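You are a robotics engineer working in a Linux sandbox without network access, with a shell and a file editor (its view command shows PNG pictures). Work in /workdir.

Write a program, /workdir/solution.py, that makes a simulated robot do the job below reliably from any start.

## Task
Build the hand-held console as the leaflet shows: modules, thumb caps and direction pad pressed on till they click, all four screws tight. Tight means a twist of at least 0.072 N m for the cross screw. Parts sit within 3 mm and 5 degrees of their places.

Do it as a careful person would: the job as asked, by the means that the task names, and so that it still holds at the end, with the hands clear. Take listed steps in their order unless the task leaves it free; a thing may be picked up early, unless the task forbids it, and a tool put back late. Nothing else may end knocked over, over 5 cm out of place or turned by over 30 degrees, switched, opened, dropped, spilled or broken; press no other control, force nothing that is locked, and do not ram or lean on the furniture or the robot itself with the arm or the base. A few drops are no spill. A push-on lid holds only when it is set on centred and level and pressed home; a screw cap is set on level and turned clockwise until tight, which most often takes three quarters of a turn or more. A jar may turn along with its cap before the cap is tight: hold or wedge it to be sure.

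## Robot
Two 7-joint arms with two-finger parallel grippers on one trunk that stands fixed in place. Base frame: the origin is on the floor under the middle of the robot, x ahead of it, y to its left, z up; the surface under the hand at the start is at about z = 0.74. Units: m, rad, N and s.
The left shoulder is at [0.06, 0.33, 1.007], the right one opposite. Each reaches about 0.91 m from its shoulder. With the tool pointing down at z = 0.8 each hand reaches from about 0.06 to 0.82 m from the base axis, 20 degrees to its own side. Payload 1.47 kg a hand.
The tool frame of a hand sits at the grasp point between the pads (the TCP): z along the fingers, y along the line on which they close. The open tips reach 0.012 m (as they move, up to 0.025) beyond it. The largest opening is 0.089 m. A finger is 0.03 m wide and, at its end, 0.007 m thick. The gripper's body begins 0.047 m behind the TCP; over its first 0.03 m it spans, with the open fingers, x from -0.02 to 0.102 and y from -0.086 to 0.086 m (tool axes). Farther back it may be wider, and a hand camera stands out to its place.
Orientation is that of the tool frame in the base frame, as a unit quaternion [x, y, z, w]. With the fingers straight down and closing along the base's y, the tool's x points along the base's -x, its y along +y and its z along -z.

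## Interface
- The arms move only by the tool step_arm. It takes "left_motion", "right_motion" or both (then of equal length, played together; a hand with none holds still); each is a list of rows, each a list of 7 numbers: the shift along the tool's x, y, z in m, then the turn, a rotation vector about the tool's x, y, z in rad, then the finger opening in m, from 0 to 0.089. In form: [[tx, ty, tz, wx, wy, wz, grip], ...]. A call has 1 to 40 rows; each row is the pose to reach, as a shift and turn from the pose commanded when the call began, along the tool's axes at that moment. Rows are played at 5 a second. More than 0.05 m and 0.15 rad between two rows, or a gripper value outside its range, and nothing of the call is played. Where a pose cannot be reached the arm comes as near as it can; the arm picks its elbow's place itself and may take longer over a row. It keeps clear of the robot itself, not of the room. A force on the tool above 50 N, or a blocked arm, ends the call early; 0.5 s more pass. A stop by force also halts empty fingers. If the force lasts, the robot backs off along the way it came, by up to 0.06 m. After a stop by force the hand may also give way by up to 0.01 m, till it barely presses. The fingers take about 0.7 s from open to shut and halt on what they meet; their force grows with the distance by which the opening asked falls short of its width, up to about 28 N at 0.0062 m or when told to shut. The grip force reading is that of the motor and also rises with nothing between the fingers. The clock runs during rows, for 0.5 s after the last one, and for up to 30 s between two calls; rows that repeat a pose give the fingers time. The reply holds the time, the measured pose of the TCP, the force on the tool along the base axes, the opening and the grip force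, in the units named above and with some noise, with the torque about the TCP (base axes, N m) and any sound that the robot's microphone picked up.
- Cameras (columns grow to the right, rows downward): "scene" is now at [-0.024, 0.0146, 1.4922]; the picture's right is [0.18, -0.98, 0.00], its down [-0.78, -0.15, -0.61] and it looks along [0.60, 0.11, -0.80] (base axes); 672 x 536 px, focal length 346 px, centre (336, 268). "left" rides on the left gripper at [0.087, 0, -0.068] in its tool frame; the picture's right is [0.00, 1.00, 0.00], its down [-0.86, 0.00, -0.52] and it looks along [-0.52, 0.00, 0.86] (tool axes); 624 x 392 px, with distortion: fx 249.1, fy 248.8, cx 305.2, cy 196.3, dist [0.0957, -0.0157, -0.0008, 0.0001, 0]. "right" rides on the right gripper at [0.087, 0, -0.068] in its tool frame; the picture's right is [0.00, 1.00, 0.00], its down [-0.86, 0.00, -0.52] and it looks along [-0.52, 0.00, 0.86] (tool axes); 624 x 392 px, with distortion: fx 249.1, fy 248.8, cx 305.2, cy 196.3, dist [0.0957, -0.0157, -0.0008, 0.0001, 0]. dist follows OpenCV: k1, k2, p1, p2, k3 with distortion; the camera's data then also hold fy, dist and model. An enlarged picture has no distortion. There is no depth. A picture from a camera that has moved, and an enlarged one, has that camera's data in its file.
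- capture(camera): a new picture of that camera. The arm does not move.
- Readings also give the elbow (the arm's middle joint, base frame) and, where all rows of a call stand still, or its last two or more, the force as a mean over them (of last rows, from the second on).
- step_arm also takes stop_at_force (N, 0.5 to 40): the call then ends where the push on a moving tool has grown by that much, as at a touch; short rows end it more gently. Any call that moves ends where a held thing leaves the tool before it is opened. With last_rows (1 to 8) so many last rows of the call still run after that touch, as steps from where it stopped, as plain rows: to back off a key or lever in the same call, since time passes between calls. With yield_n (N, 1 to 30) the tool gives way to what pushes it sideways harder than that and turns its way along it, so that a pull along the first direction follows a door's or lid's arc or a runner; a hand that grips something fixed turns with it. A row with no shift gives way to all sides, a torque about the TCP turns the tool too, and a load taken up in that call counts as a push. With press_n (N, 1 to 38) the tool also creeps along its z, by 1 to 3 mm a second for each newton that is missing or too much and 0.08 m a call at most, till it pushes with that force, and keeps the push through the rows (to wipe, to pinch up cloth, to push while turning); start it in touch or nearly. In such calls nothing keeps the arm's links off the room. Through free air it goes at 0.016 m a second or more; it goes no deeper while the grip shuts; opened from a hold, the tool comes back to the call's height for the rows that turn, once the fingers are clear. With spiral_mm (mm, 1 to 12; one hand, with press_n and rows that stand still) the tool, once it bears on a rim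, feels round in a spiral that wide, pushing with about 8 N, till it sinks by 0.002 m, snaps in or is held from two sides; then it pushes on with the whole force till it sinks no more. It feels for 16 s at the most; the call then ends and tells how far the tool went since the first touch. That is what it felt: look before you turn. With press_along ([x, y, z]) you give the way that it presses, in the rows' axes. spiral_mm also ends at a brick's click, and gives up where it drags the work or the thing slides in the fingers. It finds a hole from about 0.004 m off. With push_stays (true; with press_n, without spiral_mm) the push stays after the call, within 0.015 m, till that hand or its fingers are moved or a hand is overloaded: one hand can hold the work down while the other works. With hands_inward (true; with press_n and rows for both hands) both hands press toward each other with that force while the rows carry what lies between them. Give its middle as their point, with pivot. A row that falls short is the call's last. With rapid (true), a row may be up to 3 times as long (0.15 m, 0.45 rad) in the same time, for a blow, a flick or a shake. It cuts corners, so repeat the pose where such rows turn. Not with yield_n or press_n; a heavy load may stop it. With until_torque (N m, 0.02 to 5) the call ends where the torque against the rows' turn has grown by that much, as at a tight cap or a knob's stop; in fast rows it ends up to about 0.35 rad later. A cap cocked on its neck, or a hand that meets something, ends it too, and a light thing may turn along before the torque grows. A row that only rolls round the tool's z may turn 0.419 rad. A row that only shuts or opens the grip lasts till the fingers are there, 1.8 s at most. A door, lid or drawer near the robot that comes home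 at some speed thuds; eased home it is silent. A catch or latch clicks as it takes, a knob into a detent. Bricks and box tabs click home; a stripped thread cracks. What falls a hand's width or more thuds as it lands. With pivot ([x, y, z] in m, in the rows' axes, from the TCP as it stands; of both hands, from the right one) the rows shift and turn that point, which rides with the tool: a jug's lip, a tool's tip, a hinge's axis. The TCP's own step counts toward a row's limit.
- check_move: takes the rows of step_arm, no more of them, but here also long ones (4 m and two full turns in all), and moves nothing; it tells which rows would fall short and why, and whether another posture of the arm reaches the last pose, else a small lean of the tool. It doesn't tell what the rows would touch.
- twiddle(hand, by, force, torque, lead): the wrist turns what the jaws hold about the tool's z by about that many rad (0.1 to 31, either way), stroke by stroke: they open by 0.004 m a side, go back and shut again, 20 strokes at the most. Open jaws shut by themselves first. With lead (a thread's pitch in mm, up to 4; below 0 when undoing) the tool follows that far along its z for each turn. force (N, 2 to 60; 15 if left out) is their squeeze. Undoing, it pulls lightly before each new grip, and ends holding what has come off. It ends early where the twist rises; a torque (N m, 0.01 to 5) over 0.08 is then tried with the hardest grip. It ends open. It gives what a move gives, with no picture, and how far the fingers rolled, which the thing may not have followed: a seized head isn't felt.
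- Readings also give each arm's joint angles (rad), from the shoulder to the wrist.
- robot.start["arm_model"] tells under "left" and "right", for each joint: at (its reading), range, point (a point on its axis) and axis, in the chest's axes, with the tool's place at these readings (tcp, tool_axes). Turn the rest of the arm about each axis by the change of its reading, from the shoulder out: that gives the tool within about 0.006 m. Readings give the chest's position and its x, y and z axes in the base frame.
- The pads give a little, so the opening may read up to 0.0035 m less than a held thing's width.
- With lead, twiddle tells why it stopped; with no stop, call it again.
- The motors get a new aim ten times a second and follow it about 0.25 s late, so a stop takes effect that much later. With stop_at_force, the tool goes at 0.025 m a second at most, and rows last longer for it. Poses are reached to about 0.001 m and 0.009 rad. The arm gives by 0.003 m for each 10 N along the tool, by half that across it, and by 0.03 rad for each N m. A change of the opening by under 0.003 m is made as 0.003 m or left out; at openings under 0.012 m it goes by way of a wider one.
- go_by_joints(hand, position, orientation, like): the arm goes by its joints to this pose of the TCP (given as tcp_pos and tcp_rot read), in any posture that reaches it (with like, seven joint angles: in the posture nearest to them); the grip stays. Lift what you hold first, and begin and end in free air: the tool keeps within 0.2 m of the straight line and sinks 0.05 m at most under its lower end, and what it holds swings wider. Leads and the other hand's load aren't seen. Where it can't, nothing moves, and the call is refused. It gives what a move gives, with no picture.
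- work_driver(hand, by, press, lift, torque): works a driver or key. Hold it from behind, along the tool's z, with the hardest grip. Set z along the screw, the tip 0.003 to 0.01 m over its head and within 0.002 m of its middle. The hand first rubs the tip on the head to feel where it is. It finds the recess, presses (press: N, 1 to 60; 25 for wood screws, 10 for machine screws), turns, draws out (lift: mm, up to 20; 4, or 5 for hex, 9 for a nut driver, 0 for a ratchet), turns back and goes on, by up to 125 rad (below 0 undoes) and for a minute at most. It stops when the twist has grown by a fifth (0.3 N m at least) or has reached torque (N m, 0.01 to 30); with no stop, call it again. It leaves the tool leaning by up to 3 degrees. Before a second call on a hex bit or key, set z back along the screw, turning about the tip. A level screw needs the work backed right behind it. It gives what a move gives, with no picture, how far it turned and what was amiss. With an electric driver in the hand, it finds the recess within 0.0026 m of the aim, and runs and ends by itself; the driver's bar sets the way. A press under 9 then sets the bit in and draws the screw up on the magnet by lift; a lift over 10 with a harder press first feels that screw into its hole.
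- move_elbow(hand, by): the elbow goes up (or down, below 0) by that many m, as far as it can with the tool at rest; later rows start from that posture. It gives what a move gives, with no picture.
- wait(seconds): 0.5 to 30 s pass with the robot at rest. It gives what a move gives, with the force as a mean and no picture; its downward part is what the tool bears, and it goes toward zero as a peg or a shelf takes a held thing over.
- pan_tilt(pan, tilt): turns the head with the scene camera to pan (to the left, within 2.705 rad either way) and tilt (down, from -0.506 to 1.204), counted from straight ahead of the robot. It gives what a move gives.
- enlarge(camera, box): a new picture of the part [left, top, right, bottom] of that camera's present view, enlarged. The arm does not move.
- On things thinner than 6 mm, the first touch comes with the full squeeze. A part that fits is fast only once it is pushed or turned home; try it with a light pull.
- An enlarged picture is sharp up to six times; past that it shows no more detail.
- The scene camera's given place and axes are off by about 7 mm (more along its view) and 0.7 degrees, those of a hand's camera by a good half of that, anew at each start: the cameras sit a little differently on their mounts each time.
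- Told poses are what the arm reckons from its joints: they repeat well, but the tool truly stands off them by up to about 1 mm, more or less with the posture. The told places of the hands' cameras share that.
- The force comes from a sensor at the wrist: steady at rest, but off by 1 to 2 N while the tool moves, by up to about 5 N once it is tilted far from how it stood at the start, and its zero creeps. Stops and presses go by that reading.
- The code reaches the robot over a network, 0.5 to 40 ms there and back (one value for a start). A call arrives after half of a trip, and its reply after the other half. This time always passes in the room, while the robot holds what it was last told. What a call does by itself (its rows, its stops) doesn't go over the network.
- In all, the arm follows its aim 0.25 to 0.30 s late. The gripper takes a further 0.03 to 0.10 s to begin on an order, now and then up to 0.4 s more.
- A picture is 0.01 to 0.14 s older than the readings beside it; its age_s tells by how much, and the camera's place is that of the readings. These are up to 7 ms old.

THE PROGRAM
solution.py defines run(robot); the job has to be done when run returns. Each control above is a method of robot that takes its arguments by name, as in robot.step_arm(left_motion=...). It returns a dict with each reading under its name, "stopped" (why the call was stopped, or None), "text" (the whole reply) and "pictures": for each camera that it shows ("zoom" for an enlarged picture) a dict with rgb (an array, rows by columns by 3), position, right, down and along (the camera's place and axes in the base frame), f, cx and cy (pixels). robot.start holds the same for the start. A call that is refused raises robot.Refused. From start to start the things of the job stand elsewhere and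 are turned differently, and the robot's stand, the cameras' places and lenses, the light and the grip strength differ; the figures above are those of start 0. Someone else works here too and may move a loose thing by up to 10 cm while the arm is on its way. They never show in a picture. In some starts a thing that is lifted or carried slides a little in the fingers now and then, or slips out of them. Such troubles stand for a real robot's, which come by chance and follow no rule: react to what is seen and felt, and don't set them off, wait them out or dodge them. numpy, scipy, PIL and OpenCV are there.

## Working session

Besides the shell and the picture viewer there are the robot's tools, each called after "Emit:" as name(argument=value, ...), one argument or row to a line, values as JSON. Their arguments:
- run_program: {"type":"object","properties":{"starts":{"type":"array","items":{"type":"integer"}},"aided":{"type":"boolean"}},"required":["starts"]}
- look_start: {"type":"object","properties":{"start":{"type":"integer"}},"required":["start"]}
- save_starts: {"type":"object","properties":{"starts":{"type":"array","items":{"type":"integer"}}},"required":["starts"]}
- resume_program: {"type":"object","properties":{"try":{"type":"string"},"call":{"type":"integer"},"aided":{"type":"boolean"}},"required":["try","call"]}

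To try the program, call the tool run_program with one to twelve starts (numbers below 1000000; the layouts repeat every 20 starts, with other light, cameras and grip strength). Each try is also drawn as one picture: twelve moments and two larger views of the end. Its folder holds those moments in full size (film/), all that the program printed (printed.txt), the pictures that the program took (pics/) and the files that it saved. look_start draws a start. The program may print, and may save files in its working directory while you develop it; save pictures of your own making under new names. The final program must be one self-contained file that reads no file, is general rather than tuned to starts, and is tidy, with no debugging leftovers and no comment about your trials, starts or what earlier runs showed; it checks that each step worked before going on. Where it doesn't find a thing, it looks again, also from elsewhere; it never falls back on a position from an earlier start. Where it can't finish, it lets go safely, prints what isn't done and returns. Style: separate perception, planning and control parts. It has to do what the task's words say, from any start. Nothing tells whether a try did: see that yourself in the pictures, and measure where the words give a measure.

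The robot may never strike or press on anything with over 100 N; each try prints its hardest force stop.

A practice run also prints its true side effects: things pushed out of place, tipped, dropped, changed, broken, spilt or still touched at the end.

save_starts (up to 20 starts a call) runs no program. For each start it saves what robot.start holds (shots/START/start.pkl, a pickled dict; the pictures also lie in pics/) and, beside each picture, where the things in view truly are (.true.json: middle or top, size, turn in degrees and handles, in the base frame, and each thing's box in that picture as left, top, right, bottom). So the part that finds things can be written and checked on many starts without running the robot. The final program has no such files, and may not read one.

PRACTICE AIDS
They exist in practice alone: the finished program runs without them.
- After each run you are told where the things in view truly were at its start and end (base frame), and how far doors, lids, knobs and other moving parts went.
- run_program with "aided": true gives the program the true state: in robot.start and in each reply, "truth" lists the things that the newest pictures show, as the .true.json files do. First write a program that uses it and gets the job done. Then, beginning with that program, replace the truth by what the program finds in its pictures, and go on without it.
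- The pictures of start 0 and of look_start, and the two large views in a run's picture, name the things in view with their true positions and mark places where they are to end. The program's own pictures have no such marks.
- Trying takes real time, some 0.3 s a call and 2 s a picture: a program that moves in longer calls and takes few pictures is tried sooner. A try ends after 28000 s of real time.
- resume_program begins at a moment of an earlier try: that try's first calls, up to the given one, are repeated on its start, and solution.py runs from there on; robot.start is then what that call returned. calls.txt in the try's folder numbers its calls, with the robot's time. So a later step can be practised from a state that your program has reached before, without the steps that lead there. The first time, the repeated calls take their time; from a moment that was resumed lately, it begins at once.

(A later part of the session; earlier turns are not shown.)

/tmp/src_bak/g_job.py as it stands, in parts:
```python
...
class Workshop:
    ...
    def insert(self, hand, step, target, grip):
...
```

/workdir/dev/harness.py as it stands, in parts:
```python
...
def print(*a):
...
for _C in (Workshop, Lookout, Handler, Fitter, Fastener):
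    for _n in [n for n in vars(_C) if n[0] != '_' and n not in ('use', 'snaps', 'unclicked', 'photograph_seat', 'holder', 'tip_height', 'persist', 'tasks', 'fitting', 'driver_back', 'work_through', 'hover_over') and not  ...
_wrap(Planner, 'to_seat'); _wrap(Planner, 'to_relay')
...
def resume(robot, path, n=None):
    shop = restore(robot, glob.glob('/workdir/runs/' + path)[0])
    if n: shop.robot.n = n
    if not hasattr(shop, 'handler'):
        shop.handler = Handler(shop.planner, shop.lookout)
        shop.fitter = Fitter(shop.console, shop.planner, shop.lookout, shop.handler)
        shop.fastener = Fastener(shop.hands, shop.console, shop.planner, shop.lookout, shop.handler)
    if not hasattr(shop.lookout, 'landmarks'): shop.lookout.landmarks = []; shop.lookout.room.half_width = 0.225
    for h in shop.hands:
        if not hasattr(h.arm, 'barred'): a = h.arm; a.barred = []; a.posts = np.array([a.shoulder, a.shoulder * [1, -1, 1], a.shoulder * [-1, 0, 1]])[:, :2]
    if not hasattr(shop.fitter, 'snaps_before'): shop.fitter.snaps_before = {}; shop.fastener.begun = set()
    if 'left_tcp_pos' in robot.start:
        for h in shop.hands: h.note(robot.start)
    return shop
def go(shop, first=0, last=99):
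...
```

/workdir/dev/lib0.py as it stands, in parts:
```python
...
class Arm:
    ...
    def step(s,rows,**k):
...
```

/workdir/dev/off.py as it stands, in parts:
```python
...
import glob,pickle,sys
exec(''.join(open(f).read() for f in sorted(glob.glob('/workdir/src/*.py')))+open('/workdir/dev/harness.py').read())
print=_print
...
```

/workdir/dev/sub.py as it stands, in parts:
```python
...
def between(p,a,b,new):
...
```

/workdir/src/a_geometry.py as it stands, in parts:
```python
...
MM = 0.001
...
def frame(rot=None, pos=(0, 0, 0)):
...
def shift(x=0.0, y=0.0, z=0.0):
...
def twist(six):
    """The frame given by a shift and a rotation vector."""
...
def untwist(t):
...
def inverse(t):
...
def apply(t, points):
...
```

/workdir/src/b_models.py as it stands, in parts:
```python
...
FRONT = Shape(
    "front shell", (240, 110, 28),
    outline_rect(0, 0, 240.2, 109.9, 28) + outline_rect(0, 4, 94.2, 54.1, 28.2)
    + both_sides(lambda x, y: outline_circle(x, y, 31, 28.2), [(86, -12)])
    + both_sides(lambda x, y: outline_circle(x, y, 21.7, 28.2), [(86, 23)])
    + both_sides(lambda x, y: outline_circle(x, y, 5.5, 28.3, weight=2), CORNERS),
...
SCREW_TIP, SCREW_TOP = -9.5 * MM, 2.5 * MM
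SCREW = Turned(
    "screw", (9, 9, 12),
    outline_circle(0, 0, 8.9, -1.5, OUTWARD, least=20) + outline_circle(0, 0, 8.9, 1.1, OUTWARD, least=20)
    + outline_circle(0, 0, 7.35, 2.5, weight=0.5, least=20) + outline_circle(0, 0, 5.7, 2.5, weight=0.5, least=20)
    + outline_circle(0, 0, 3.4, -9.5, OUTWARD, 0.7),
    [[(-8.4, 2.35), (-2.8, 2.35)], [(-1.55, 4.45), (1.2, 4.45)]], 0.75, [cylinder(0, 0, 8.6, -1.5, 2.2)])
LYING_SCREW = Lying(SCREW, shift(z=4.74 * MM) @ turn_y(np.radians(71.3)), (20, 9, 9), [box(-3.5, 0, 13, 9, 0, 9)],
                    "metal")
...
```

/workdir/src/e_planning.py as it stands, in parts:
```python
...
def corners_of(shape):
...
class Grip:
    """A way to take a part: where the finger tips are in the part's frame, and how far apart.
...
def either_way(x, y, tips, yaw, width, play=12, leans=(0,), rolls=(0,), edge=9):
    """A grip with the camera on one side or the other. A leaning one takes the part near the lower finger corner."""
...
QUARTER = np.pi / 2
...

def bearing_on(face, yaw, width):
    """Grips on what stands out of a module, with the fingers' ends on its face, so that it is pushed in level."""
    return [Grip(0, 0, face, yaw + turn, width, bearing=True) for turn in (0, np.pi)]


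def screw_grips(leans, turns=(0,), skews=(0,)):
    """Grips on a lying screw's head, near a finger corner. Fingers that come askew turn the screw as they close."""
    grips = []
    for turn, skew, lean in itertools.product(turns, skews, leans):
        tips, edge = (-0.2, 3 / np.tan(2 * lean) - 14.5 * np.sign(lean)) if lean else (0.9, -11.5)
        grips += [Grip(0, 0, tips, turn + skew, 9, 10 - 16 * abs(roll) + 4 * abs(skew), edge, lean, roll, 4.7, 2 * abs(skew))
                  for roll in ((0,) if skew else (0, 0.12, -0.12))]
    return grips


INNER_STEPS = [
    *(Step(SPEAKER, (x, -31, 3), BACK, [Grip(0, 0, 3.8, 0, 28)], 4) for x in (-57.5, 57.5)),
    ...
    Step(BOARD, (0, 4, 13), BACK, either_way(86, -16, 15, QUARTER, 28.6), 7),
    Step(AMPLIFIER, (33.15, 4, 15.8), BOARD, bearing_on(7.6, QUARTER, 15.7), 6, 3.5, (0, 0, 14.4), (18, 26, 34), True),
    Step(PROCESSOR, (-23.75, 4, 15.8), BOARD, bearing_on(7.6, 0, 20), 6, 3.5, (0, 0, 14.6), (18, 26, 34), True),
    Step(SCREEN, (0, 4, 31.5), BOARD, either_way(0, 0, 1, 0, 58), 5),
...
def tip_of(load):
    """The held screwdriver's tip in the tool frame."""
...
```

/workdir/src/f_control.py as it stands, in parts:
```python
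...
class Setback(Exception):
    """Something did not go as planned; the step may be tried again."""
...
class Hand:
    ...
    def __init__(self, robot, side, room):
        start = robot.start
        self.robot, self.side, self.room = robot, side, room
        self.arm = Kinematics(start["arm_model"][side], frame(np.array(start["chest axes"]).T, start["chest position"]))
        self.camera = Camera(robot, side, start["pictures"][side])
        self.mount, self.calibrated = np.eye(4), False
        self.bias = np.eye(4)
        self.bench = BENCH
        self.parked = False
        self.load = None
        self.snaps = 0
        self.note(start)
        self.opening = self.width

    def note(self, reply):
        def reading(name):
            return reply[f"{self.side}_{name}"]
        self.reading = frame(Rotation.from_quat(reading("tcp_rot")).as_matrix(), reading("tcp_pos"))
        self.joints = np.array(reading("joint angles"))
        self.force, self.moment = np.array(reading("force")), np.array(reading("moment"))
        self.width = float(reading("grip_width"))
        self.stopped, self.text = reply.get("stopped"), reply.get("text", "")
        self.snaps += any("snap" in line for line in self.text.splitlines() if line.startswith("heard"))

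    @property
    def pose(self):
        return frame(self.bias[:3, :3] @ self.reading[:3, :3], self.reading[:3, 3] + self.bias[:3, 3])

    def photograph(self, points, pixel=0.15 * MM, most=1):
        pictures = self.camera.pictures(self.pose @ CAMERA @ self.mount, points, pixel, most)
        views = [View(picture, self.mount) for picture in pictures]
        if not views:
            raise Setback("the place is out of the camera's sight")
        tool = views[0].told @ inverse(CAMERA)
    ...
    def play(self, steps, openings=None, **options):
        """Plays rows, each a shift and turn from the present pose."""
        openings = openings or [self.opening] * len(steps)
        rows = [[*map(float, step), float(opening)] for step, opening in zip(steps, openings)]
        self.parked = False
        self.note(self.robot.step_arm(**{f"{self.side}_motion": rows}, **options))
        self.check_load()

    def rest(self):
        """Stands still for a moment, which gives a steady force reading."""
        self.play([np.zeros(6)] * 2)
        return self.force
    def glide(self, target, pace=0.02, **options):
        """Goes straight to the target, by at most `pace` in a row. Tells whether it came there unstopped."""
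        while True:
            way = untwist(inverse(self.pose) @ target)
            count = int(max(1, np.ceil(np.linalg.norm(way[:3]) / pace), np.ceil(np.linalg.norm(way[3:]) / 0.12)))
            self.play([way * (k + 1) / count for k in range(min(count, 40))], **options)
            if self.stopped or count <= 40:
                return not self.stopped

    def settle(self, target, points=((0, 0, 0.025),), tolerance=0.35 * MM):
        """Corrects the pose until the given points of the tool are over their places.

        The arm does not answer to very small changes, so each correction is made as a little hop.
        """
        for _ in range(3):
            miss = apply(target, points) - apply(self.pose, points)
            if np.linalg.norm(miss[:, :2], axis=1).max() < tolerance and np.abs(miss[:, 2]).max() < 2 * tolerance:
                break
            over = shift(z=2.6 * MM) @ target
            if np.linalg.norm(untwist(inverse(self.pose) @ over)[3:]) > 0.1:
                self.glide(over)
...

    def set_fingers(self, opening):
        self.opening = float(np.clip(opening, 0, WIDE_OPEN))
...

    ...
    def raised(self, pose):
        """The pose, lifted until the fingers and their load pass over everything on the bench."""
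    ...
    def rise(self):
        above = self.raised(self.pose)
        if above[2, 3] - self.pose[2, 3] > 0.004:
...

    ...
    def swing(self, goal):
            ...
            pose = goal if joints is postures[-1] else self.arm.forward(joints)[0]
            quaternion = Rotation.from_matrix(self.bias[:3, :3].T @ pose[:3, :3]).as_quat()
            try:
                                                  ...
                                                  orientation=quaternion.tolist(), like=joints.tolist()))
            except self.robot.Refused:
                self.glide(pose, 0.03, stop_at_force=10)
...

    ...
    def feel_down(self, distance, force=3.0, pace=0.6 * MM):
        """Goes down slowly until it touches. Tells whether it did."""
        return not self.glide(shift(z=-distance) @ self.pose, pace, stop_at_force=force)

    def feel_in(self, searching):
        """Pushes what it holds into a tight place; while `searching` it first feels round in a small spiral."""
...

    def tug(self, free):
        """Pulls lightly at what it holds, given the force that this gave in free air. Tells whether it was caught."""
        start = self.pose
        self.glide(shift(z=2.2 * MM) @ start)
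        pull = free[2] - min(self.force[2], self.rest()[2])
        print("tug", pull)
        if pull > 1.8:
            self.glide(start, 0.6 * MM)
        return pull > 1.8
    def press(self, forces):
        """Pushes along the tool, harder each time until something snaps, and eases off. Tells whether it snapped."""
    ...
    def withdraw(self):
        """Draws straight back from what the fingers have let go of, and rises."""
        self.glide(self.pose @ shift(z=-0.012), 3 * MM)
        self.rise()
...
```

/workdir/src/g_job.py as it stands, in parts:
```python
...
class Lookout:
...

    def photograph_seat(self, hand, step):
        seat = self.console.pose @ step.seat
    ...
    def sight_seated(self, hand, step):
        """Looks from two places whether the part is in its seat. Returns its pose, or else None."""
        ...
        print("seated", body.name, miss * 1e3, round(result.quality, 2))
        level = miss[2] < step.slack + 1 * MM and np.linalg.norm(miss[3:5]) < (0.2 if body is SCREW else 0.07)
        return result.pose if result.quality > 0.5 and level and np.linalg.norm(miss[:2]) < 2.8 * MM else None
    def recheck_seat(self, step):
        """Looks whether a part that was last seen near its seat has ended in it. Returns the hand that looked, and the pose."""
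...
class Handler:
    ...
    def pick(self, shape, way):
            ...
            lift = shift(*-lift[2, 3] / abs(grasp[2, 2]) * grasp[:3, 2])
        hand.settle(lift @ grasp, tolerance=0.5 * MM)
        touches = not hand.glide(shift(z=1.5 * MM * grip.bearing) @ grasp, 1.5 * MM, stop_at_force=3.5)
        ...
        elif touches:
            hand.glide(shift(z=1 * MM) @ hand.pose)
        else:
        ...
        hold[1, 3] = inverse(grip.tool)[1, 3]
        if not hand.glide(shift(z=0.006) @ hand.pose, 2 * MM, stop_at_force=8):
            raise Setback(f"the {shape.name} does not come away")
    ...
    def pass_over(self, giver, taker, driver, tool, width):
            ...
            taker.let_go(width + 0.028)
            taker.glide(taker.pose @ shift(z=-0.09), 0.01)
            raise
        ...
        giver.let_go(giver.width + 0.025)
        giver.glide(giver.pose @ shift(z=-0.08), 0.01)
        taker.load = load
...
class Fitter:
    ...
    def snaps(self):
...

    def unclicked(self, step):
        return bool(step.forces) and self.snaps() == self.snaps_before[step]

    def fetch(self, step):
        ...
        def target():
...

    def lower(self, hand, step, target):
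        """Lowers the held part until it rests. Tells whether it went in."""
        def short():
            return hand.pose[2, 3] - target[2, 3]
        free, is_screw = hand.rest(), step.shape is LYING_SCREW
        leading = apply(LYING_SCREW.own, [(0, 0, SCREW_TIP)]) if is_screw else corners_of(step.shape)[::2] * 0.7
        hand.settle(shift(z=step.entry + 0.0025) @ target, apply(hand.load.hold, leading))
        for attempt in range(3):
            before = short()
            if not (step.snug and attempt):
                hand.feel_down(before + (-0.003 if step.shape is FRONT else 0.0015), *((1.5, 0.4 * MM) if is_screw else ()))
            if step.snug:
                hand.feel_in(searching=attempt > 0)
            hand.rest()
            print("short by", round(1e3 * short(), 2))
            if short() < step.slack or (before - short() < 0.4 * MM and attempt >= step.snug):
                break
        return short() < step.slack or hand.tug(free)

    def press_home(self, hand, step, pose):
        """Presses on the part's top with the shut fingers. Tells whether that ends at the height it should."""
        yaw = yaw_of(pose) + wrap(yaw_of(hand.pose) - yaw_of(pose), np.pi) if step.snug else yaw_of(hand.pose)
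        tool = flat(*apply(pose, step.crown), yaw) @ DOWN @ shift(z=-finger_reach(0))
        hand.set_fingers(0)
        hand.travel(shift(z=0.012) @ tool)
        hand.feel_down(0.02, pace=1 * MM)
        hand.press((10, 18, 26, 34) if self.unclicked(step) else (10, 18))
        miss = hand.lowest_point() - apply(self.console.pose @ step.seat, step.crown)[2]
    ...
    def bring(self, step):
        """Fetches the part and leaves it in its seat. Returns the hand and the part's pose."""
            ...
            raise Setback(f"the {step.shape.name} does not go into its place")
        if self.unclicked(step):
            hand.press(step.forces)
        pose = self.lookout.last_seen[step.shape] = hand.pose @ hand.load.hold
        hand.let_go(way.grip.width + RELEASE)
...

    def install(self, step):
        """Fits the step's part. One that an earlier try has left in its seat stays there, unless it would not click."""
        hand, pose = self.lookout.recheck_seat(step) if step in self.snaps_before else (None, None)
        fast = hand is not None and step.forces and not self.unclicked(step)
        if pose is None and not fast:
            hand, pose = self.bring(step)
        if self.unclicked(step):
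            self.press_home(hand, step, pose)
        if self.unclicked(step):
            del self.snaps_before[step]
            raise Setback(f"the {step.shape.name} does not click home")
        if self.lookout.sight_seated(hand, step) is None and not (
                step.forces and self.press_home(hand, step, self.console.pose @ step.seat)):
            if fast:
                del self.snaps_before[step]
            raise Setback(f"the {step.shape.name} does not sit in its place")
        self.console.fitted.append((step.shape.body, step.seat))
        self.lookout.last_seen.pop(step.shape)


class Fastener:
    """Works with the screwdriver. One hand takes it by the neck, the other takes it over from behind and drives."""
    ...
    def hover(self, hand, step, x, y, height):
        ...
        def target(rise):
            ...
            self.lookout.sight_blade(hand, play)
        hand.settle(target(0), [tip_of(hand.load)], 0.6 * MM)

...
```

```bash
cd /workdir; cat > /tmp/e.py <<'E'
import sys; sys.path.insert(0,'dev'); from sub import *
sub('f_','''        self.opening = self.width

''','''        self.opening = self.width
        self.centre, self.moves = self.reading, 1

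''')
between('f_','    @property\n    def pose(self):','    def photograph','''    def follow(self, expected):
        """Keeps track of where the arm aims. Each move ends a little beside that, by chance, so readings are averaged."""
        miss = untwist(inverse(expected) @ self.reading)
        astray = self.stopped or np.linalg.norm(miss[:3]) > 1.5 * MM or np.linalg.norm(miss[3:]) > 0.02
        self.moves = 1 if astray else min(self.moves + 1, 5)
        self.centre = expected @ twist(miss / self.moves)

    def unbiased(self, told):
        return frame(self.bias[:3, :3] @ told[:3, :3], told[:3, 3] + self.bias[:3, 3])

    @property
    def pose(self):
        return self.unbiased(self.reading)

    @property
    def aim(self):
        return self.unbiased(self.centre)

''')
sub('f_','''from the present pose."""''','''from the present aim."""''')
sub('f_','''rows}, **options))
''','''rows}, **options))
        if set(options) - {"stop_at_force"}:
            self.centre, self.moves = self.reading, 1
        elif np.any(steps):
            self.follow(self.centre @ twist(steps[-1]))
''')
sub('f_','way = untwist(inverse(self.pose) @ target)','way = untwist(inverse(self.aim) @ target)')
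between('f_','    def settle(','    def set_fingers','''    def lift(self, height, pace=3 * MM, **options):
        return self.glide(shift(z=height) @ self.aim, pace, **options)

    def back_off(self, distance, pace):
        self.glide(self.aim @ shift(z=-distance), pace)

    def settle(self, target, points=((0, 0, 0.025),), tolerance=0.2 * MM):
        """Corrects the aim until the given points of the tool are over their places.

        The arm does not answer to very small changes, so each correction is made as a little hop.
        """
        for _ in range(4):
            miss = apply(target, points) - apply(self.aim, points)
            if self.moves > 2 and np.linalg.norm(miss * [1, 1, 0.5], axis=1).max() < tolerance:
                break
            over = shift(z=2.6 * MM) @ target
            if np.linalg.norm(untwist(inverse(self.aim) @ over)[3:]) > 0.1:
                self.glide(over)
            self.play([untwist(inverse(self.aim) @ pose) for pose in (over, target)], stop_at_force=6)
            if self.stopped:
                raise Setback("the hand met something")

''')
sub('f_','above = self.raised(self.pose)','above = self.raised(self.aim)')
between('f_','            quaternion = Rot','            except self.robot.Refused','''            told = frame(self.bias[:3, :3].T @ pose[:3, :3], pose[:3, 3] - self.bias[:3, 3])
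            try:
                self.note(self.robot.go_by_joints(hand=self.side, position=told[:3, 3].tolist(), like=joints.tolist(),
                                                  orientation=Rotation.from_matrix(told[:3, :3]).as_quat().tolist()))
                self.moves = 1
                self.follow(told)
''')
sub('f_','return not self.glide(shift(z=-distance) @ self.pose, pace, stop_at_force=force)','return not self.lift(-distance, pace, stop_at_force=force)')
between('f_','    def feel_in(','    def tug','''    def feel_in(self):
        """Feels round in a small spiral until what it holds sinks in, and pushes that on."""
        self.play([np.zeros(6)] * 7, press_n=14, spiral_mm=2.5)

''')
sub('f_','''        start = self.pose
        self.glide(shift(z=2.2 * MM) @ start)
''','''        self.lift(2.2 * MM)
''')
sub('f_','self.glide(start, 0.6 * MM)','self.lift(-2.2 * MM, 0.6 * MM)')
sub('f_','self.glide(self.pose @ shift(z=-0.012), 3 * MM)','self.back_off(0.012, 3 * MM)')
sub('g_','hand.glide(shift(z=1 * MM) @ hand.pose)','hand.lift(1 * MM)')
sub('g_','hand.glide(shift(z=0.006) @ hand.pose, 2 * MM, stop_at_force=8)','hand.lift(0.006, 2 * MM, stop_at_force=8)')
sub('g_','taker.glide(taker.pose @ shift(z=-0.09), 0.01)','taker.back_off(0.09, 0.01)')
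sub('g_','giver.glide(giver.pose @ shift(z=-0.08), 0.01)','giver.back_off(0.08, 0.01)')
for h in ('0.017','0.006','0.025'): sub('g_','hand.glide(shift(z=%s) @ hand.pose, 3 * MM)'%h,'hand.lift(%s)'%h)
sub('g_','hand.settle(lift @ grasp, tolerance=0.5 * MM)','hand.settle(lift @ grasp, tolerance=0.4 * MM)')
sub('g_','[tip_of(hand.load)], 0.6 * MM)','[tip_of(hand.load)], 0.5 * MM)')
between('g_','    def lower(','    def press_home','''    def lower(self, hand, step, target):
        """Lowers the held part until it rests, and pushes one that has to click. Tells whether it went in."""
        def short():
            return hand.pose[2, 3] - target[2, 3]
        free, is_screw = hand.rest(), step.shape is LYING_SCREW
        leading = apply(LYING_SCREW.own, [(0, 0, SCREW_TIP)]) if is_screw else corners_of(step.shape)[::2] * 0.7
        hand.settle(shift(z=step.entry + 0.0025) @ target, apply(hand.load.hold, leading))
        for attempt in range(3):
            before = short()
            if step.snug and attempt:
                hand.feel_in()
            else:
                hand.feel_down(before + (-0.003 if step.shape is FRONT else 0.0015), *((1.5, 0.4 * MM) if is_screw else ()))
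                if step.snug:
                    hand.press(step.forces[:1])
            hand.rest()
            print("short by", round(1e3 * short(), 2))
            if self.clicked(step):
                return True
            if short() < step.slack or (before - short() < 0.4 * MM and attempt >= step.snug):
                break
        if short() >= step.slack and not hand.tug(free):
            return False
        return not step.forces or hand.press(step.forces) or not hand.load.grip.bearing

''')
sub('g_','''        if self.unclicked(step):
            hand.press(step.forces)
''','')
sub('g_','''    def unclicked(self, step):
        return bool(step.forces) and self.snaps() == self.snaps_before[step]
''','''    def clicked(self, step):
        return bool(step.forces) and self.snaps() > self.snaps_before[step]
''')
sub('g_','hand.press((10, 18, 26, 34) if self.unclicked(step) else (10, 18))','hand.press((10, 18) if self.clicked(step) else (10, 18, 26, 34))')
between('g_','    def install(','class Fastener','''    def install(self, step):
        """Fits the step's part. One that an earlier try has left in its seat stays there, unless it would not click."""
        hand, pose = self.lookout.recheck_seat(step) if step in self.snaps_before else (None, None)
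        fast = hand is not None and self.clicked(step)
        if pose is None and not fast:
            hand, pose = self.bring(step)
        if step.forces and not self.clicked(step):
            self.press_home(hand, step, pose)
            if not self.clicked(step):
                del self.snaps_before[step]
                raise Setback(f"the {step.shape.name} does not click home")
        sits = self.lookout.sight_seated(hand, step) is not None
        if not sits and not (step.forces and self.press_home(hand, step, self.console.pose @ step.seat)):
            if fast:
                del self.snaps_before[step]
            raise Setback(f"the {step.shape.name} does not sit in its place")
        self.console.fitted.append((step.shape.body, step.seat))
        self.lookout.last_seen.pop(step.shape)


''')
sub('e_','bearing_on(7.6, QUARTER, 15.7), 6, 3.5, (0, 0, 14.4), (18, 26, 34), True)','either_way(-7.5, 0, 2.5, 0, 34), 6, 3.5, (0, 0, 14.4), (17, 21), True)')
sub('e_','bearing_on(7.6, 0, 20), 6, 3.5, (0, 0, 14.6), (18, 26, 34), True)','BY_THE_FINS, 6, 3.5, (0, 0, 14.6), (18, 26, 34), True)')
between('e_','def bearing_on(','def screw_grips','')
sub('e_','INNER_STEPS = [','BY_THE_FINS = [Grip(0, 0, 7.6, yaw, 20, bearing=True) for yaw in (0, np.pi)]\nINNER_STEPS = [')
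sub('g_','''< (0.2 if body is SCREW else 0.07)''','''< (0.2 if body is SCREW else 0.04 if step.snug else 0.07)''')
sub('dev/harness.py',"'unclicked',","'clicked',")
sub('dev/harness.py',"        for h in shop.hands: h.note(robot.start)\n","        for h in shop.hands: h.note(robot.start); h.centre, h.moves = h.reading, 1\n")
E
python3 /tmp/e.py; grep -n unclicked src/*.py; ./mk m2
```

```text
(no output)
```

Emit:
resume_program(
  try="052_start30",
  call=272,
)

```text
start 30: the program ran to its end; ended at 426 s after 96 calls; force stops 0; side effects: none; picture: runs/056_start30/film.png
truly, at the start (base frame, m): beige back shell middle [0.564, 0.065, 0.76], turned -90.0 degrees; silver flat battery middle [0.431, -0.026, 0.745], turned 174.0 degrees; green main board middle [0.416, 0.12, 0.756], turned -76.0 degrees; black screen middle [0.685, 0.266, 0.757], turned -67.0 degrees; teal front shell middle [0.696, 0.426, 0.754], turned 13.0 degrees; round speaker middle [0.445, -0.104, 0.744], turned 93.0 degrees; round speaker middle [0.377, -0.228, 0.744], turned -121.0 degrees; blue processor module middle [0.535, -0.247, 0.747], turned 151.0 degrees; red amplifier module middle [0.527, -0.407, 0.747], turned -136.0 degrees; black thumb cap middle [0.401, -0.333, 0.748], turned -8.0 degrees; black thumb cap middle [0.444, -0.368, 0.748], turned -108.0 degrees; orange direction pad middle [0.515, -0.128, 0.747], turned -39.0 degrees; cross screw middle [0.651, 0.007, 0.744], turned -11.0 degrees; cross screw middle [0.353, -0.126, 0.744], turned -72.0 degrees; cross screw middle [0.635, -0.22, 0.744], turned -107.0 degrees; cross screw middle [0.591, -0.112, 0.744], turned -23.0 degrees
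truly, at the end (base frame, m): beige back shell middle [0.559, 0.063, 0.76], turned -90.0 degrees; green main board middle [0.563, 0.063, 0.769], turned -90.0 degrees; black screen middle [0.685, 0.266, 0.757], turned -67.0 degrees; teal front shell middle [0.696, 0.426, 0.754], turned 13.0 degrees; round speaker middle [0.528, 0.005, 0.747], turned 62.0 degrees; round speaker middle [0.529, 0.121, 0.747], turned -58.0 degrees; blue processor module middle [0.563, 0.087, 0.763], turned -90.0 degrees; red amplifier module middle [0.563, 0.03, 0.764], turned -91.0 degrees; black thumb cap middle [0.401, -0.333, 0.748], turned -8.0 degrees; black thumb cap middle [0.444, -0.368, 0.748], turned -108.0 degrees; orange direction pad middle [0.515, -0.128, 0.747], turned -39.0 degrees; cross screw middle [0.651, 0.007, 0.744], turned -11.0 degrees; cross screw middle [0.353, -0.126, 0.744], turned -72.0 degrees; cross screw middle [0.635, -0.22, 0.744], turned -107.0 degrees; cross screw middle [0.591, -0.112, 0.744], turned -23.0 degrees; board trestle middle [0.699, 0.065, 0.747], turned -90.0 degrees
DONE
```

```bash
cd /workdir; ./sm 056; ./ln 056 24 60 190 | grep -v "^> \(install\|bring\|fetch\|find\|cand\)";  ./ln 056 78 110 190
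```

```text
1:T 5 amplifier module;sb 2.81;seat -0.21 -0.11 1.05 0.91;ck 324
64:T 6 processor module;sb 0.51;seat -0.43 0. 0.05 0.97;ck 368;
 #287 t334 step r 4x[0.27 0.1 39.92 0.14 0.34 0.14 46.] sf5 p [532. -401.8 790.3] F [-0.5 0.3 0.7] M [-30. -70. 0.] w46.0 g0 
 settle_fit amplifier module [284, 288] (526.3 -408.1 738.7 yaw -136.0 tilt 0.2) q0.97 s207 moved [-0.2 0.05 0.57 0.06 6.67 -0.38]
 settle_fit amplifier module [288] (526.0 -408.4 738.2 yaw -136.1 tilt 0.2) q0.98 s103 moved [0.47 -0.02 -0.47 -0.69 -2.38 -1.58]
 #289 t338 step r 16x[0.2 0.08 23.97 0.33 7.36 0.38 46.] sf3.5 p [532.5 -402. 766.8] F [-0.6 0.2 0.8] M [-30. -90. -10.] w46.0 g0 
 #290 t340 step r 5x[0 26.] p [532.5 -402. 766.9] F [-0.7 0.1 0.6] M [-30. -100. -10.] w34.0 g28 
 #291 t341 step r 4x[0.01 -0.03 -6. 0. 0. 0. 26.] sf8 p [532.4 -402. 772.7] F [-0.7 0.2 0.3] M [-20. -90. -10.] w34.0 g27 
 #292 t343 step r 5x[0.15 -0.34 -61.63 0. 0. 0. 26.] p [532.7 -402.2 834.4] F [-0.6 0.2 0.4] M [-20. -90. 0.] w34.0 g27 
> offer right amplifier module (33.2 4.0 15.8 yaw -0.0) [15s]
 #293 t344 go_b r [0.55 0.56 -0. 1.65 0. 0.93 -1.03] p [569. -20.6 834.2] F [-0.5 0. 0.1] M [20. -70. -10.] w34.0 g27 
 held_fit amplifier module [294] (569.0 -29.2 806.0 yaw -89.2 tilt 0.7) q0.84 s78 moved [-0.2 -0.01 0.07 -12.37 0.91 -11.86]
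 track main board [295, 296] (567.9 63.5 750.7 yaw -89.9 tilt 0.1) q0.90 s235 moved [0.1 -0.53 -1.98 -0.96 -1.06 -1.85]
 #297 t346 step r 2x[59.43 -0.45 -0.27 13.73 -0.67 13.54 26.] p [568.7 37.4 834.1] F [-0.4 0.1 0.3] M [-20. -70. 10.] w34.0 g27 
 #298 t348 step r 5x[0.6 0.62 41.4 -0.22 0.11 -0.38 26.] sf5 p [568.8 38.4 792.8] F [-0.4 0.1 0.4] M [0. -60. -10.] w34.0 g28 
 held_fit amplifier module [299] (568.3 29.3 764.3 yaw -89.9 tilt 0.6) q0.84 s77 moved [0.17 -0.07 0.03 -4. -9.62 -0.78]
 settle_fit main board [295, 296, 300, 301] (567.8 63.4 751.2 yaw -89.9 tilt 0.2) q0.84 s358 moved [0.07 -0.04 0.49 -0.52 4.47 0.47]
> lower right amplifier module (568.2 37.5 781.2 yaw 89.5 tilt 178.6) [22s]
 #302 t349 step r 2x[0 26.] p [568.9 38.3 793.2] F [-0.4 0.1 0.3] M [-20. -60. 0.] w34.0 g28 
 #303 t350 step r 2x[0.41 -0.11 1.89 4.22 14.7 -1.78 26.] sf6 p [568.2 38.5 791.] F [-0.3 0.2 0.5] M [-20. -50. 0.] w34.0 g27 
 #304 t353 step r 17x[-0.09 0.23 10.11 0. 0. 0. 26.] sf3.0 p [568.5 39.2 788.3] F [-0.3 0.4 0.7] M [0. -70. 10.] w34.0 g27 STOP9
 #305 t355 step r 7x[0 26.] {pn17, 'yield_n': 1} p [570.1 40.3 785.1] F [-1.4 -0.8 15.3] M [-140. -60. 0.] w34.0 g27 
 #306 t356 step r 5x[0 26.] {pn15, 'yield_n': 1} p [570. 40.3 785.] F [0.8 1.1 14.2] M [-90. -70. 0.] w34.0 g27 
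 #307 t358 step r 5x[0 26.] {pn8, 'yield_n': 1} p [569.3 39.6 784.9] F [0.1 1. 8.4] M [-60. -190. 0.] w34.0 g28 
 #308 t359 step r 5x[0 26.] {pn3, 'yield_n': 1} p [568.4 39.2 784.9] F [1.1 1.1 3.4] M [0. -140. 10.] w34.0 g27 
 #309 t361 step r 5x[0 26.] {pn1, 'yield_n': 1} p [567.2 38.9 785.2] F [0.7 0.3 1.3] M [-20. -110. -10.] w34.0 g27 
 #310 t362 step r 2x[0 26.] p [567.2 39. 785.2] F [0.3 -0.2 0.8] M [-30. -70. 0.] w34.0 g28 
short by 2.81
 #311 t364 step r 7x[0 26.] {pn17, 'yield_n': 1} p [568.9 40.3 783.2] F [-0.2 0.2 15.9] M [-90. 50. 10.] w34.0 g28 heard: snap 
 #312 t365 step r 5x[0 26.] {pn15, 'yield_n': 1} p [568.9 40.3 783.1] F [0.1 0.5 15.] M [-70. 40. 0.] w34.0 g28 
 #313 t367 step r 5x[0 26.] {pn8, 'yield_n': 1} p [568.4 40. 783.1] F [0.6 0.2 8.6] M [30. -50. 10.] w34.0 g28 
 #314 t368 step r 5x[0 26.] {pn3, 'yield_n': 1} p [567. 38.9 783.1] F [1. 1.1 3.1] M [-20. 30. 0.] w34.0 g27 
 #315 t370 step r 5x[0 26.] {pn1, 'yield_n': 1} p [566.9 38.7 783.1] F [0.1 0.8 1.1] M [-10. 10. 10.] w34.0 g28 
 #316 t371 step r 2x[0 40.5] p [566.9 38.7 783.1] F [-0.1 0.3 0.4] M [-30. -10. 10.] w40.5 g0 
 #317 t373 step r 5x[0. 0. -12. 0. 0. 0. 40.5] p [567.1 38.3 795.7] F [-0.3 0.3 0.3] M [-30. -40. 0.] w40.5 g0 
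 #318 t374 step r 3x[-0.1 -1.11 -36.5 0. 0. 0. 40.5] p [567.5 38.3 832.2] F [-0.2 0.2 0.3] M [-40. -20. 0.] w40.5 g0 
 #319 t375 step r 1x[-0.19 -0.27 -15.19 0. 0. 0. 89.] p [567.7 38.5 847.5] F [-0.5 0.2 0.4] M [-20. -70. -10.] w88.7 g0 
 #322 t378 step r 3x[-70.19 0.18 -0.06 -2.34 -0.21 -1.19 89.] p [568.1 -30.5 847.8] F [-0.3 0.2 0.3] M [-30. -50. 0.] w88.7 g0 
 track main board [320, 321, 323, 324] (564.0 62.2 751.1 yaw -90.5 tilt 0.6) q0.77 s287 moved [1.19 -3.83 -0.03 -9.28 5.42 -10.56]
 track processor module [330, 331] (533.7 -248.1 738.2 yaw 150.7 tilt 0.1) q0.96 s278 moved [0.06 -0.1 0.3 -0.67 -1.28 -0.21]
 #332 t386 step r 1x[-0.05 -0.02 -12.63 0. 0. 0. 32.] p [490.7 -222.6 832.] F [-0.3 0.2 0.4] M [-30. -40. 10.] w32.5 g0 
 #333 t387 step r 2x[50.22 -0. -0.08 -1.56 2.46 -2.83 32.] p [534.9 -247.4 832.2] F [-0.2 0.3 0.4] M [-30. -40. 0.] w32.5 g0 
 #334 t389 step r 5x[0. 0.03 40.51 -0.37 0.86 -0.62 32.] sf5 p [534.1 -247.5 791.2] F [-0.5 0. 0.3] M [10. -70. 10.] w32.5 g0 
 settle_fit processor module [330, 331, 335] (533.7 -248.2 738.4 yaw 150.6 tilt 0.1) q0.97 s407 moved [-0.08 0.03 0.21 -0.45 3.42 -0.73]
 settle_fit processor module [335] (533.3 -248.1 737.9 yaw 150.7) q0.99 s129 moved [0.43 0.11 -0.47 1.72 -2.28 0.3]
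 #336 t392 step r 12x[0.2 -0.07 17.61 0.99 3.37 -0.13 32.] sf3.5 p [534.2 -247.2 773.8] F [-0.3 0.2 0.4] M [-20. -50. 0.] w32.5 g0 
 #337 t394 step r 9x[-0.01 -0. 3.5 0. 0. 0. 32.] sf1.5 p [534.5 -247.4 771.9] F [-0.4 0. 0.8] M [10. -40. 0.] w32.5 g0 STOP7
 #338 t395 step r 2x[0 32.] p [534.5 -247.4 771.9] F [-0.5 0.1 0.8] M [0. -60. 0.] w32.5 g0 
 #339 t396 step r 5x[0 12.] p [534.8 -247.3 772.4] F [-1. -0.1 3.] M [-20. -20. 10.] w20.0 g28 
 #340 t398 step r 3x[0. 0.03 -6. 0. 0. 0. 12.] sf8 p [534.3 -247.3 777.3] F [-0.3 0.2 0.1] M [-20. -30. -10.] w20.0 g28 
 #341 t399 step r 5x[0.09 0.25 -62.48 0. 0. 0. 12.] p [534. -247.4 840.1] F [-0.3 -0.1 0.] M [20. -30. 0.] w20.0 g28 
> offer right processor module (-23.8 4.0 15.8 yaw 0.0) [58s]
 #342 t402 go_b r [0.59 0.63 0.02 1.53 -0.01 0.98 -0.95] p [565.5 27.5 840.4] F [-0.3 0.1 -0.1] M [-10. -50. 0.] w20.0 g28 
 held_fit processor module [343] (565.5 26.6 806.4 yaw -90.2 tilt 0.6) q0.99 s82 moved [0.1 0.04 0.18 -4.34 -2.12 -6.33]
 track main board [344, 345] (564.0 61.7 750.5 yaw -90.4 tilt 0.2) q0.95 s191 moved [0.49 -0.05 -0.64 -3.35 1.57 0.76]
 #346 t403 step r 2x[59.82 -1.3 0.57 -1.36 -4.78 5.68 12.] p [564.3 86.4 839.9] F [-0.3 0. 0.2] M [0. -60. 10.] w20.0 g28 
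 #347 t406 step r 5x[0.15 -0.08 41.65 0.39 1.62 1.05 12.] sf5 p [564.2 87.6 797.8] F [-0.5 0.2 0.1] M [-30. -60. 0.] w20.0 g28 
 held_fit processor module [348] (564.1 86.4 763.8 yaw -90.4 tilt 0.3) q1.00 s83 moved [0.09 0.02 -0.01 0.71 -1.19 1.42]
 settle_fit main board [344, 345, 349, 350] (564.0 61.7 750.5 yaw -90.4 tilt 0.2) q0.76 s226 moved [0.02 0.01 0.03 0.52 -2.51 -0.01]
> lower right processor module (564.0 85.4 786.2 yaw 89.6 tilt 179.9) [64s]
 #351 t407 step r 2x[0 12.] p [564.3 87.6 798.3] F [-0.5 0.1 0.2] M [-10. -60. 0.] w20.0 g28 
 #352 t408 step r 2x[-0.54 0.04 2.49 -0.44 0.03 -0.98 12.] sf6 p [564. 86.7 795.6] F [-0.3 0.2 0.3] M [-10. -40. 0.] w20.0 g28 
 #353 t410 step r 17x[-0.01 0. 9.81 0. 0. 0. 12.] sf3.0 p [564.2 87.2 793.8] F [0. 0.4 0.9] M [30. -70. 10.] w20.0 g28 STOP8
 #354 t412 step r 7x[0 12.] {pn18, 'yield_n': 1} p [564.9 88. 787.9] F [0.7 1.3 11.6] M [-60. -30. 10.] w20.0 g28 heard: snap 
 #355 t413 step r 5x[0 12.] {pn15, 'yield_n': 1} p [565.1 88.2 787.7] F [-0.1 0.8 13.9] M [-100. -40. -20.] w20.0 g28 
 #356 t415 step r 5x[0 12.] {pn8, 'yield_n': 1} p [564.9 88. 787.8] F [0.5 0.8 7.8] M [10. -150. -10.] w20.0 g28 
 #357 t416 step r 5x[0 12.] {pn3, 'yield_n': 1} p [564.1 87.3 787.7] F [-0.9 0.2 4.] M [90. -190. 10.] w20.0 g28 
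 #358 t418 step r 5x[0 12.] {pn1, 'yield_n': 1} p [563. 86.3 787.7] F [0.3 -0.6 0.8] M [30. -140. 20.] w20.0 g28 
 #359 t419 step r 2x[0 12.] p [562.9 86.6 787.8] F [-0.2 -0.2 0.5] M [20. -120. -20.] w20.0 g28 
short by 0.51
 #360 t420 step r 2x[0 26.5] p [562.9 86.7 787.8] F [-0.5 0.2 0.2] M [-20. -60. -10.] w26.0 g0 
 #361 t422 step r 5x[0. 0. -12. 0. 0. 0. 26.5] p [563.1 86.5 800.3] F [-0.3 0.2 0.1] M [-20. -50. 0.] w26.0 g0 
```

```bash
cd /workdir; grep "^seated" runs/056*/log.txt; cat > /tmp/e.py <<'E'
import sys; sys.path.insert(0,'dev'); from sub import *
sub('g_','''        if step.forces and not self.clicked(step):
            self.press_home''','''        maybe_askew = step.snug and not step.grips[0].bearing
        if step.forces and (maybe_askew or not self.clicked(step)):
            self.press_home''')
sub('g_','''        if pose is None and not fast:
            hand, pose = self.bring(step)
''','''        if pose is None:
            hand, pose = (hand, self.console.pose @ step.seat) if fast else self.bring(step)
''')
E
python3 /tmp/e.py; ./sm 052_start23 8
```

```text
seated amplifier module [ -0.21  -0.11   1.05 -13.82 -19.46  -7.77] 0.91
seated processor module [-0.43  0.    0.05  3.58 -9.07  2.22] 0.97
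302:T 5 amplifier module;sb 2.52;seat -0.27 -0.03 0.22 0.99;ck 305
362:T 6 processor module;sb 2.46;seat -0.2 0. 0.02 0.97;ck 364
432:T 7 screen;sb 0.26;seat 0.41 0.29 -0.54 0.87;ck 411
486:T 8 front shell;sb 2.46;seat -0.2 0.63 0.12 0.94;ck 459
538:T 9 screw;sb 1.8;seat -0.58 -0.2 0.23 0.95;ck 562
645:T 10 screw;sb -0.01;seat -0.34 0.21 -0.61 0.95;ck 612
706:T 11 screw;sb 7.78;805:tug -0.1;sb 4.09;sb 3.99;tug 0.099;sb 7.58;848:tug 0.4;sb 8.46;868:tug -0.1;sb 8.73;888:tug -0.1;sb 8.65;908:tug 1.7;909:!the screw does not go into its place;sb 1.64;seat 0.01 -0.27 0.5 0.94;ck 876
999:T 12 screw;sb 2.79;sb 2.79;tug 0.199;sb 2.05;sb 2.05;tug 0.199;sb 1.68;seat 0.39 0.51 -0.04 0.19;1102:!the screw does not sit in its place;seat 0.11 -0.1 1.41 0.33;1182:!the screw does not sit in the fingers as it should;sb 4.33;sb 4.43;tug 0.199;sb 1.93;seat -1.65 0.58 0.15 0.25;1284:!the screw does not sit in its place;seat -0.11 -0.39 0.07 0.34;sb 0.31;seat -0.88 0.22 0.06 0.16;1367:!the screw does not sit in its place;seat -0.07 0.09 -0.23 0.31;1456:!no screw is to be seen;
```

```bash
cd /workdir; ./ln 052_start23 1040 1102 170 | grep -v "^ #" ; grep -n "seated_fit" runs/052_start23/log.txt | tail -7 | cut -c1-170
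```

```text
 held_fit screw [908] (336.0 85.2 795.7 yaw 160.9 tilt 70.9) q0.86 s33 moved [0.18 -0.11 0.14 -2.4 -13.2 -6.68]
 settle_fit front shell [904, 905, 909, 910] (396.7 189.6 754.7 yaw 84.6 tilt 0.3) q0.71 s84 moved [0.02 0.14 0.17 -1.05 -1. 5.49]
> lower right screw (356.8 77.6 805.3 yaw 157.1 tilt 108.0) [960s]
short by 2.79
short by 2.79
tug 0.19999999999999996
> offer right screw (-109.5 50.0 46.7 yaw 75.0 tilt 71.3) [970s]
 held_fit screw [922] (363.9 75.5 829.6 yaw 160.5 tilt 72.1) q0.85 s32 moved [-0.06 -0.02 -0.09 -0.81 8.46 -2.89]
 track front shell [923, 924] (397.2 189.3 755.0 yaw 84.0 tilt 0.3) q0.76 s56 moved [-0.32 -0.56 0.32 4.95 -0.32 -9.48]
 held_fit screw [927] (336.5 85.1 795.7 yaw 159.3 tilt 71.4) q0.86 s33 moved [0.12 -0.08 0.1 -1.55 -9.04 -4.04]
 settle_fit front shell [923, 924, 928, 929] (397.2 189.3 755.0 yaw 83.9 tilt 0.3) q0.68 s88 moved [-0.02 -0.04 -0. 0.95 -0.37 -1.59]
> lower right screw (356.3 77.8 805.9 yaw 154.7 tilt 107.9) [977s]
short by 2.05
short by 2.05
tug 0.19999999999999996
> offer right screw (-109.3 50.9 46.7 yaw 75.0 tilt 71.3) [985s]
 held_fit screw [941] (362.5 75.5 830.4 yaw 158.7 tilt 72.2) q0.86 s33 moved [-0.08 0.01 -0.07 -0.27 6.33 -1.29]
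 track front shell [942, 943] (397.6 188.8 755.7 yaw 84.0 tilt 0.3) q0.73 s49 moved [-0.43 -0.42 0.63 2.34 3.95 0.88]
 held_fit screw [946] (336.1 85.3 797.4 yaw 158.8 tilt 70.9) q0.92 s35 moved [0.09 -0.03 0.06 -0.56 -5.98 -1.21]
 settle_fit front shell [942, 943, 947, 948] (397.4 188.9 755.2 yaw 84.3 tilt 0.2) q0.72 s86 moved [0.11 0.24 -0.49 -1.07 -1.15 5.91]
> lower right screw (356.1 77.8 806.3 yaw 154.3 tilt 108.2) [992s]
short by 1.68
 track front shell [959, 960, 962, 963] (397.0 190.6 754.7 yaw 84.1 tilt 0.4) q0.77 s165 moved [1.65 0.5 -0.48 -3.18 -6.57 -4.28]
 seated_fit screw [959, 960, 962, 963] (339.6 85.5 788.0 yaw 84.1 tilt 1.0) q0.19 s31 moved [0.39 0.51 -0.04 3.1 24.72 -0.25]
seated screw [0.39 0.51 -0.04 3.1 24.72 -0.25] 0.19
setback: the screw does not sit in its place
996:    seated_fit screw [872, 873, 875, 876] (455.1 296.9 789.3 yaw 84.3 tilt 1.5) q0.94 s154  moved [  0.01  -0.27   0.5  -20.87 -10.82  -0.02]
1100:    seated_fit screw [959, 960, 962, 963] (339.6 85.5 788.0 yaw 84.1 tilt 1.0) q0.19 s31  moved [ 0.39  0.51 -0.04  3.1  24.72 -0.25]
1124:    seated_fit screw [987, 988, 990] (342.1 86.1 790.1 yaw 84.1 tilt 1.9) q0.33 s32  moved [  0.11  -0.1    1.41 -36.01   8.75  -0.12]
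1282:    seated_fit screw [1137, 1138, 1140, 1141] (329.1 84.1 786.5 yaw 82.0 tilt 1.1) q0.25 s42  moved [ -1.65   0.58   0.15  -3.87 -13.16  -0.08]
1306:    seated_fit screw [1165, 1166, 1168, 1169] (333.3 86.4 789.3 yaw 81.7 tilt 0.4) q0.34 s41  moved [ -0.11  -0.39   0.07 -14.11  -3.66  -0.03]
1365:    seated_fit screw [1220, 1221, 1223, 1224] (324.5 86.3 786.2 yaw 80.7 tilt 1.5) q0.16 s27  moved [-0.88  0.22  0.06 19.32 11.47  0.02]
1389:    seated_fit screw [1248, 1249, 1251, 1252] (327.3 87.5 788.2 yaw 80.7 tilt 3.8) q0.31 s42  moved [ -0.07   0.09  -0.23 -39.32  44.53  -0.16]
```

```bash
cd /workdir; python3 dev/fv.py 052_start23 908 946 959 962 990 1249; ./ln 052_start23 1081 1099 170
```

```text
 track front shell [942, 943] (397.6 188.8 755.7 yaw 84.0 tilt 0.3) q0.73 s49 moved [-0.43 -0.42 0.63 2.34 3.95 0.88]
 #944 t1052 step r 2x[-4.31 0.22 31.77 -0.22 -14.41 2.93 1.] p [355.4 79. 836.6] F [2.2 -1.9 -1.5] M [160. 310. -150.] w9.1 g28 
 #945 t1053 step r 2x[-19.03 0.64 5.71 3.33 2.88 2.62 1.] sf5 p [356.4 79. 817.] F [2.3 -2.1 -1.5] M [160. 310. -160.] w9.1 g28 
 held_fit screw [946] (336.1 85.3 797.4 yaw 158.8 tilt 70.9) q0.92 s35 moved [0.09 -0.03 0.06 -0.56 -5.98 -1.21]
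 settle_fit front shell [942, 943, 947, 948] (397.4 188.9 755.2 yaw 84.3 tilt 0.2) q0.72 s86 moved [0.11 0.24 -0.49 -1.07 -1.15 5.91]
> lower right screw (356.1 77.8 806.3 yaw 154.3 tilt 108.2) [992s]
 #949 t1054 step r 2x[0 1.] p [356.3 78.9 817.] F [2.3 -2. -1.5] M [160. 300. -160.] w9.1 g28 
 #950 t1055 step r 2x[-3.34 0.42 0.95 6.49 7.1 -0.06 1.] p [356.8 79.5 813.3] F [2.4 -2.3 -1.6] M [180. 320. -190.] w9.1 g28 
 #951 t1056 step r 2x[0.22 -0.42 0.02 -2.61 -1.22 -0.11 1.] p [356.2 79.1 813.6] F [2.3 -2.1 -1.5] M [170. 300. -180.] w9.1 g28 
 #952 t1057 step r 2x[-0.18 0.17 -0.3 -4.2 -0.92 -1.27 1.] p [357. 79.4 813.6] F [2. -2.1 -1.7] M [180. 310. -190.] w9.1 g28 
 #953 t1060 step r 19x[-7.01 0.24 2.3 0. 0. 0. 1.] sf1.5 p [357.3 79.4 809.4] F [2. -1.7 -0.9] M [160. 300. -160.] w9.1 g28 STOP13
 #954 t1061 step r 2x[0 1.] p [357.3 79.4 809.4] F [2. -1.9 -1.2] M [160. 300. -170.] w9.1 g28 
short by 1.68
 #955 t1062 step r 2x[0 16.] p [357.2 79.1 809.4] F [2.1 -2. -1.7] M [180. 320. -170.] w16.0 g0 
 #956 t1064 step r 5x[0. 0. -12. 0. 0. 0. 16.] p [368.1 74.8 813.2] F [2.5 -1.9 -1.5] M [160. 320. -150.] w16.0 g0 
 #957 t1065 step r 2x[22.37 -0.72 -7.31 0. 0. 0. 16.] p [366.8 74.6 836.4] F [2.2 -2. -1.9] M [180. 360. -150.] w16.0 g0 
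 #958 t1066 step r 1x[14.25 -0.48 -4.66 0. 0. 0. 89.] p [366.5 74.4 852.] F [1.9 -2. -2.] M [190. 350. -160.] w88.7 g0 
 #961 t1066 step r 1x[-21.39 -1.58 -16.21 -0.75 0.99 -0.97 89.] p [386.5 65.9 836.8] F [2.2 -1.5 -1.9] M [160. 350. -110.] w88.7 g0 
 track front shell [959, 960, 962, 963] (397.0 190.6 754.7 yaw 84.1 tilt 0.4) q0.77 s165 moved [1.65 0.5 -0.48 -3.18 -6.57 -4.28]
```

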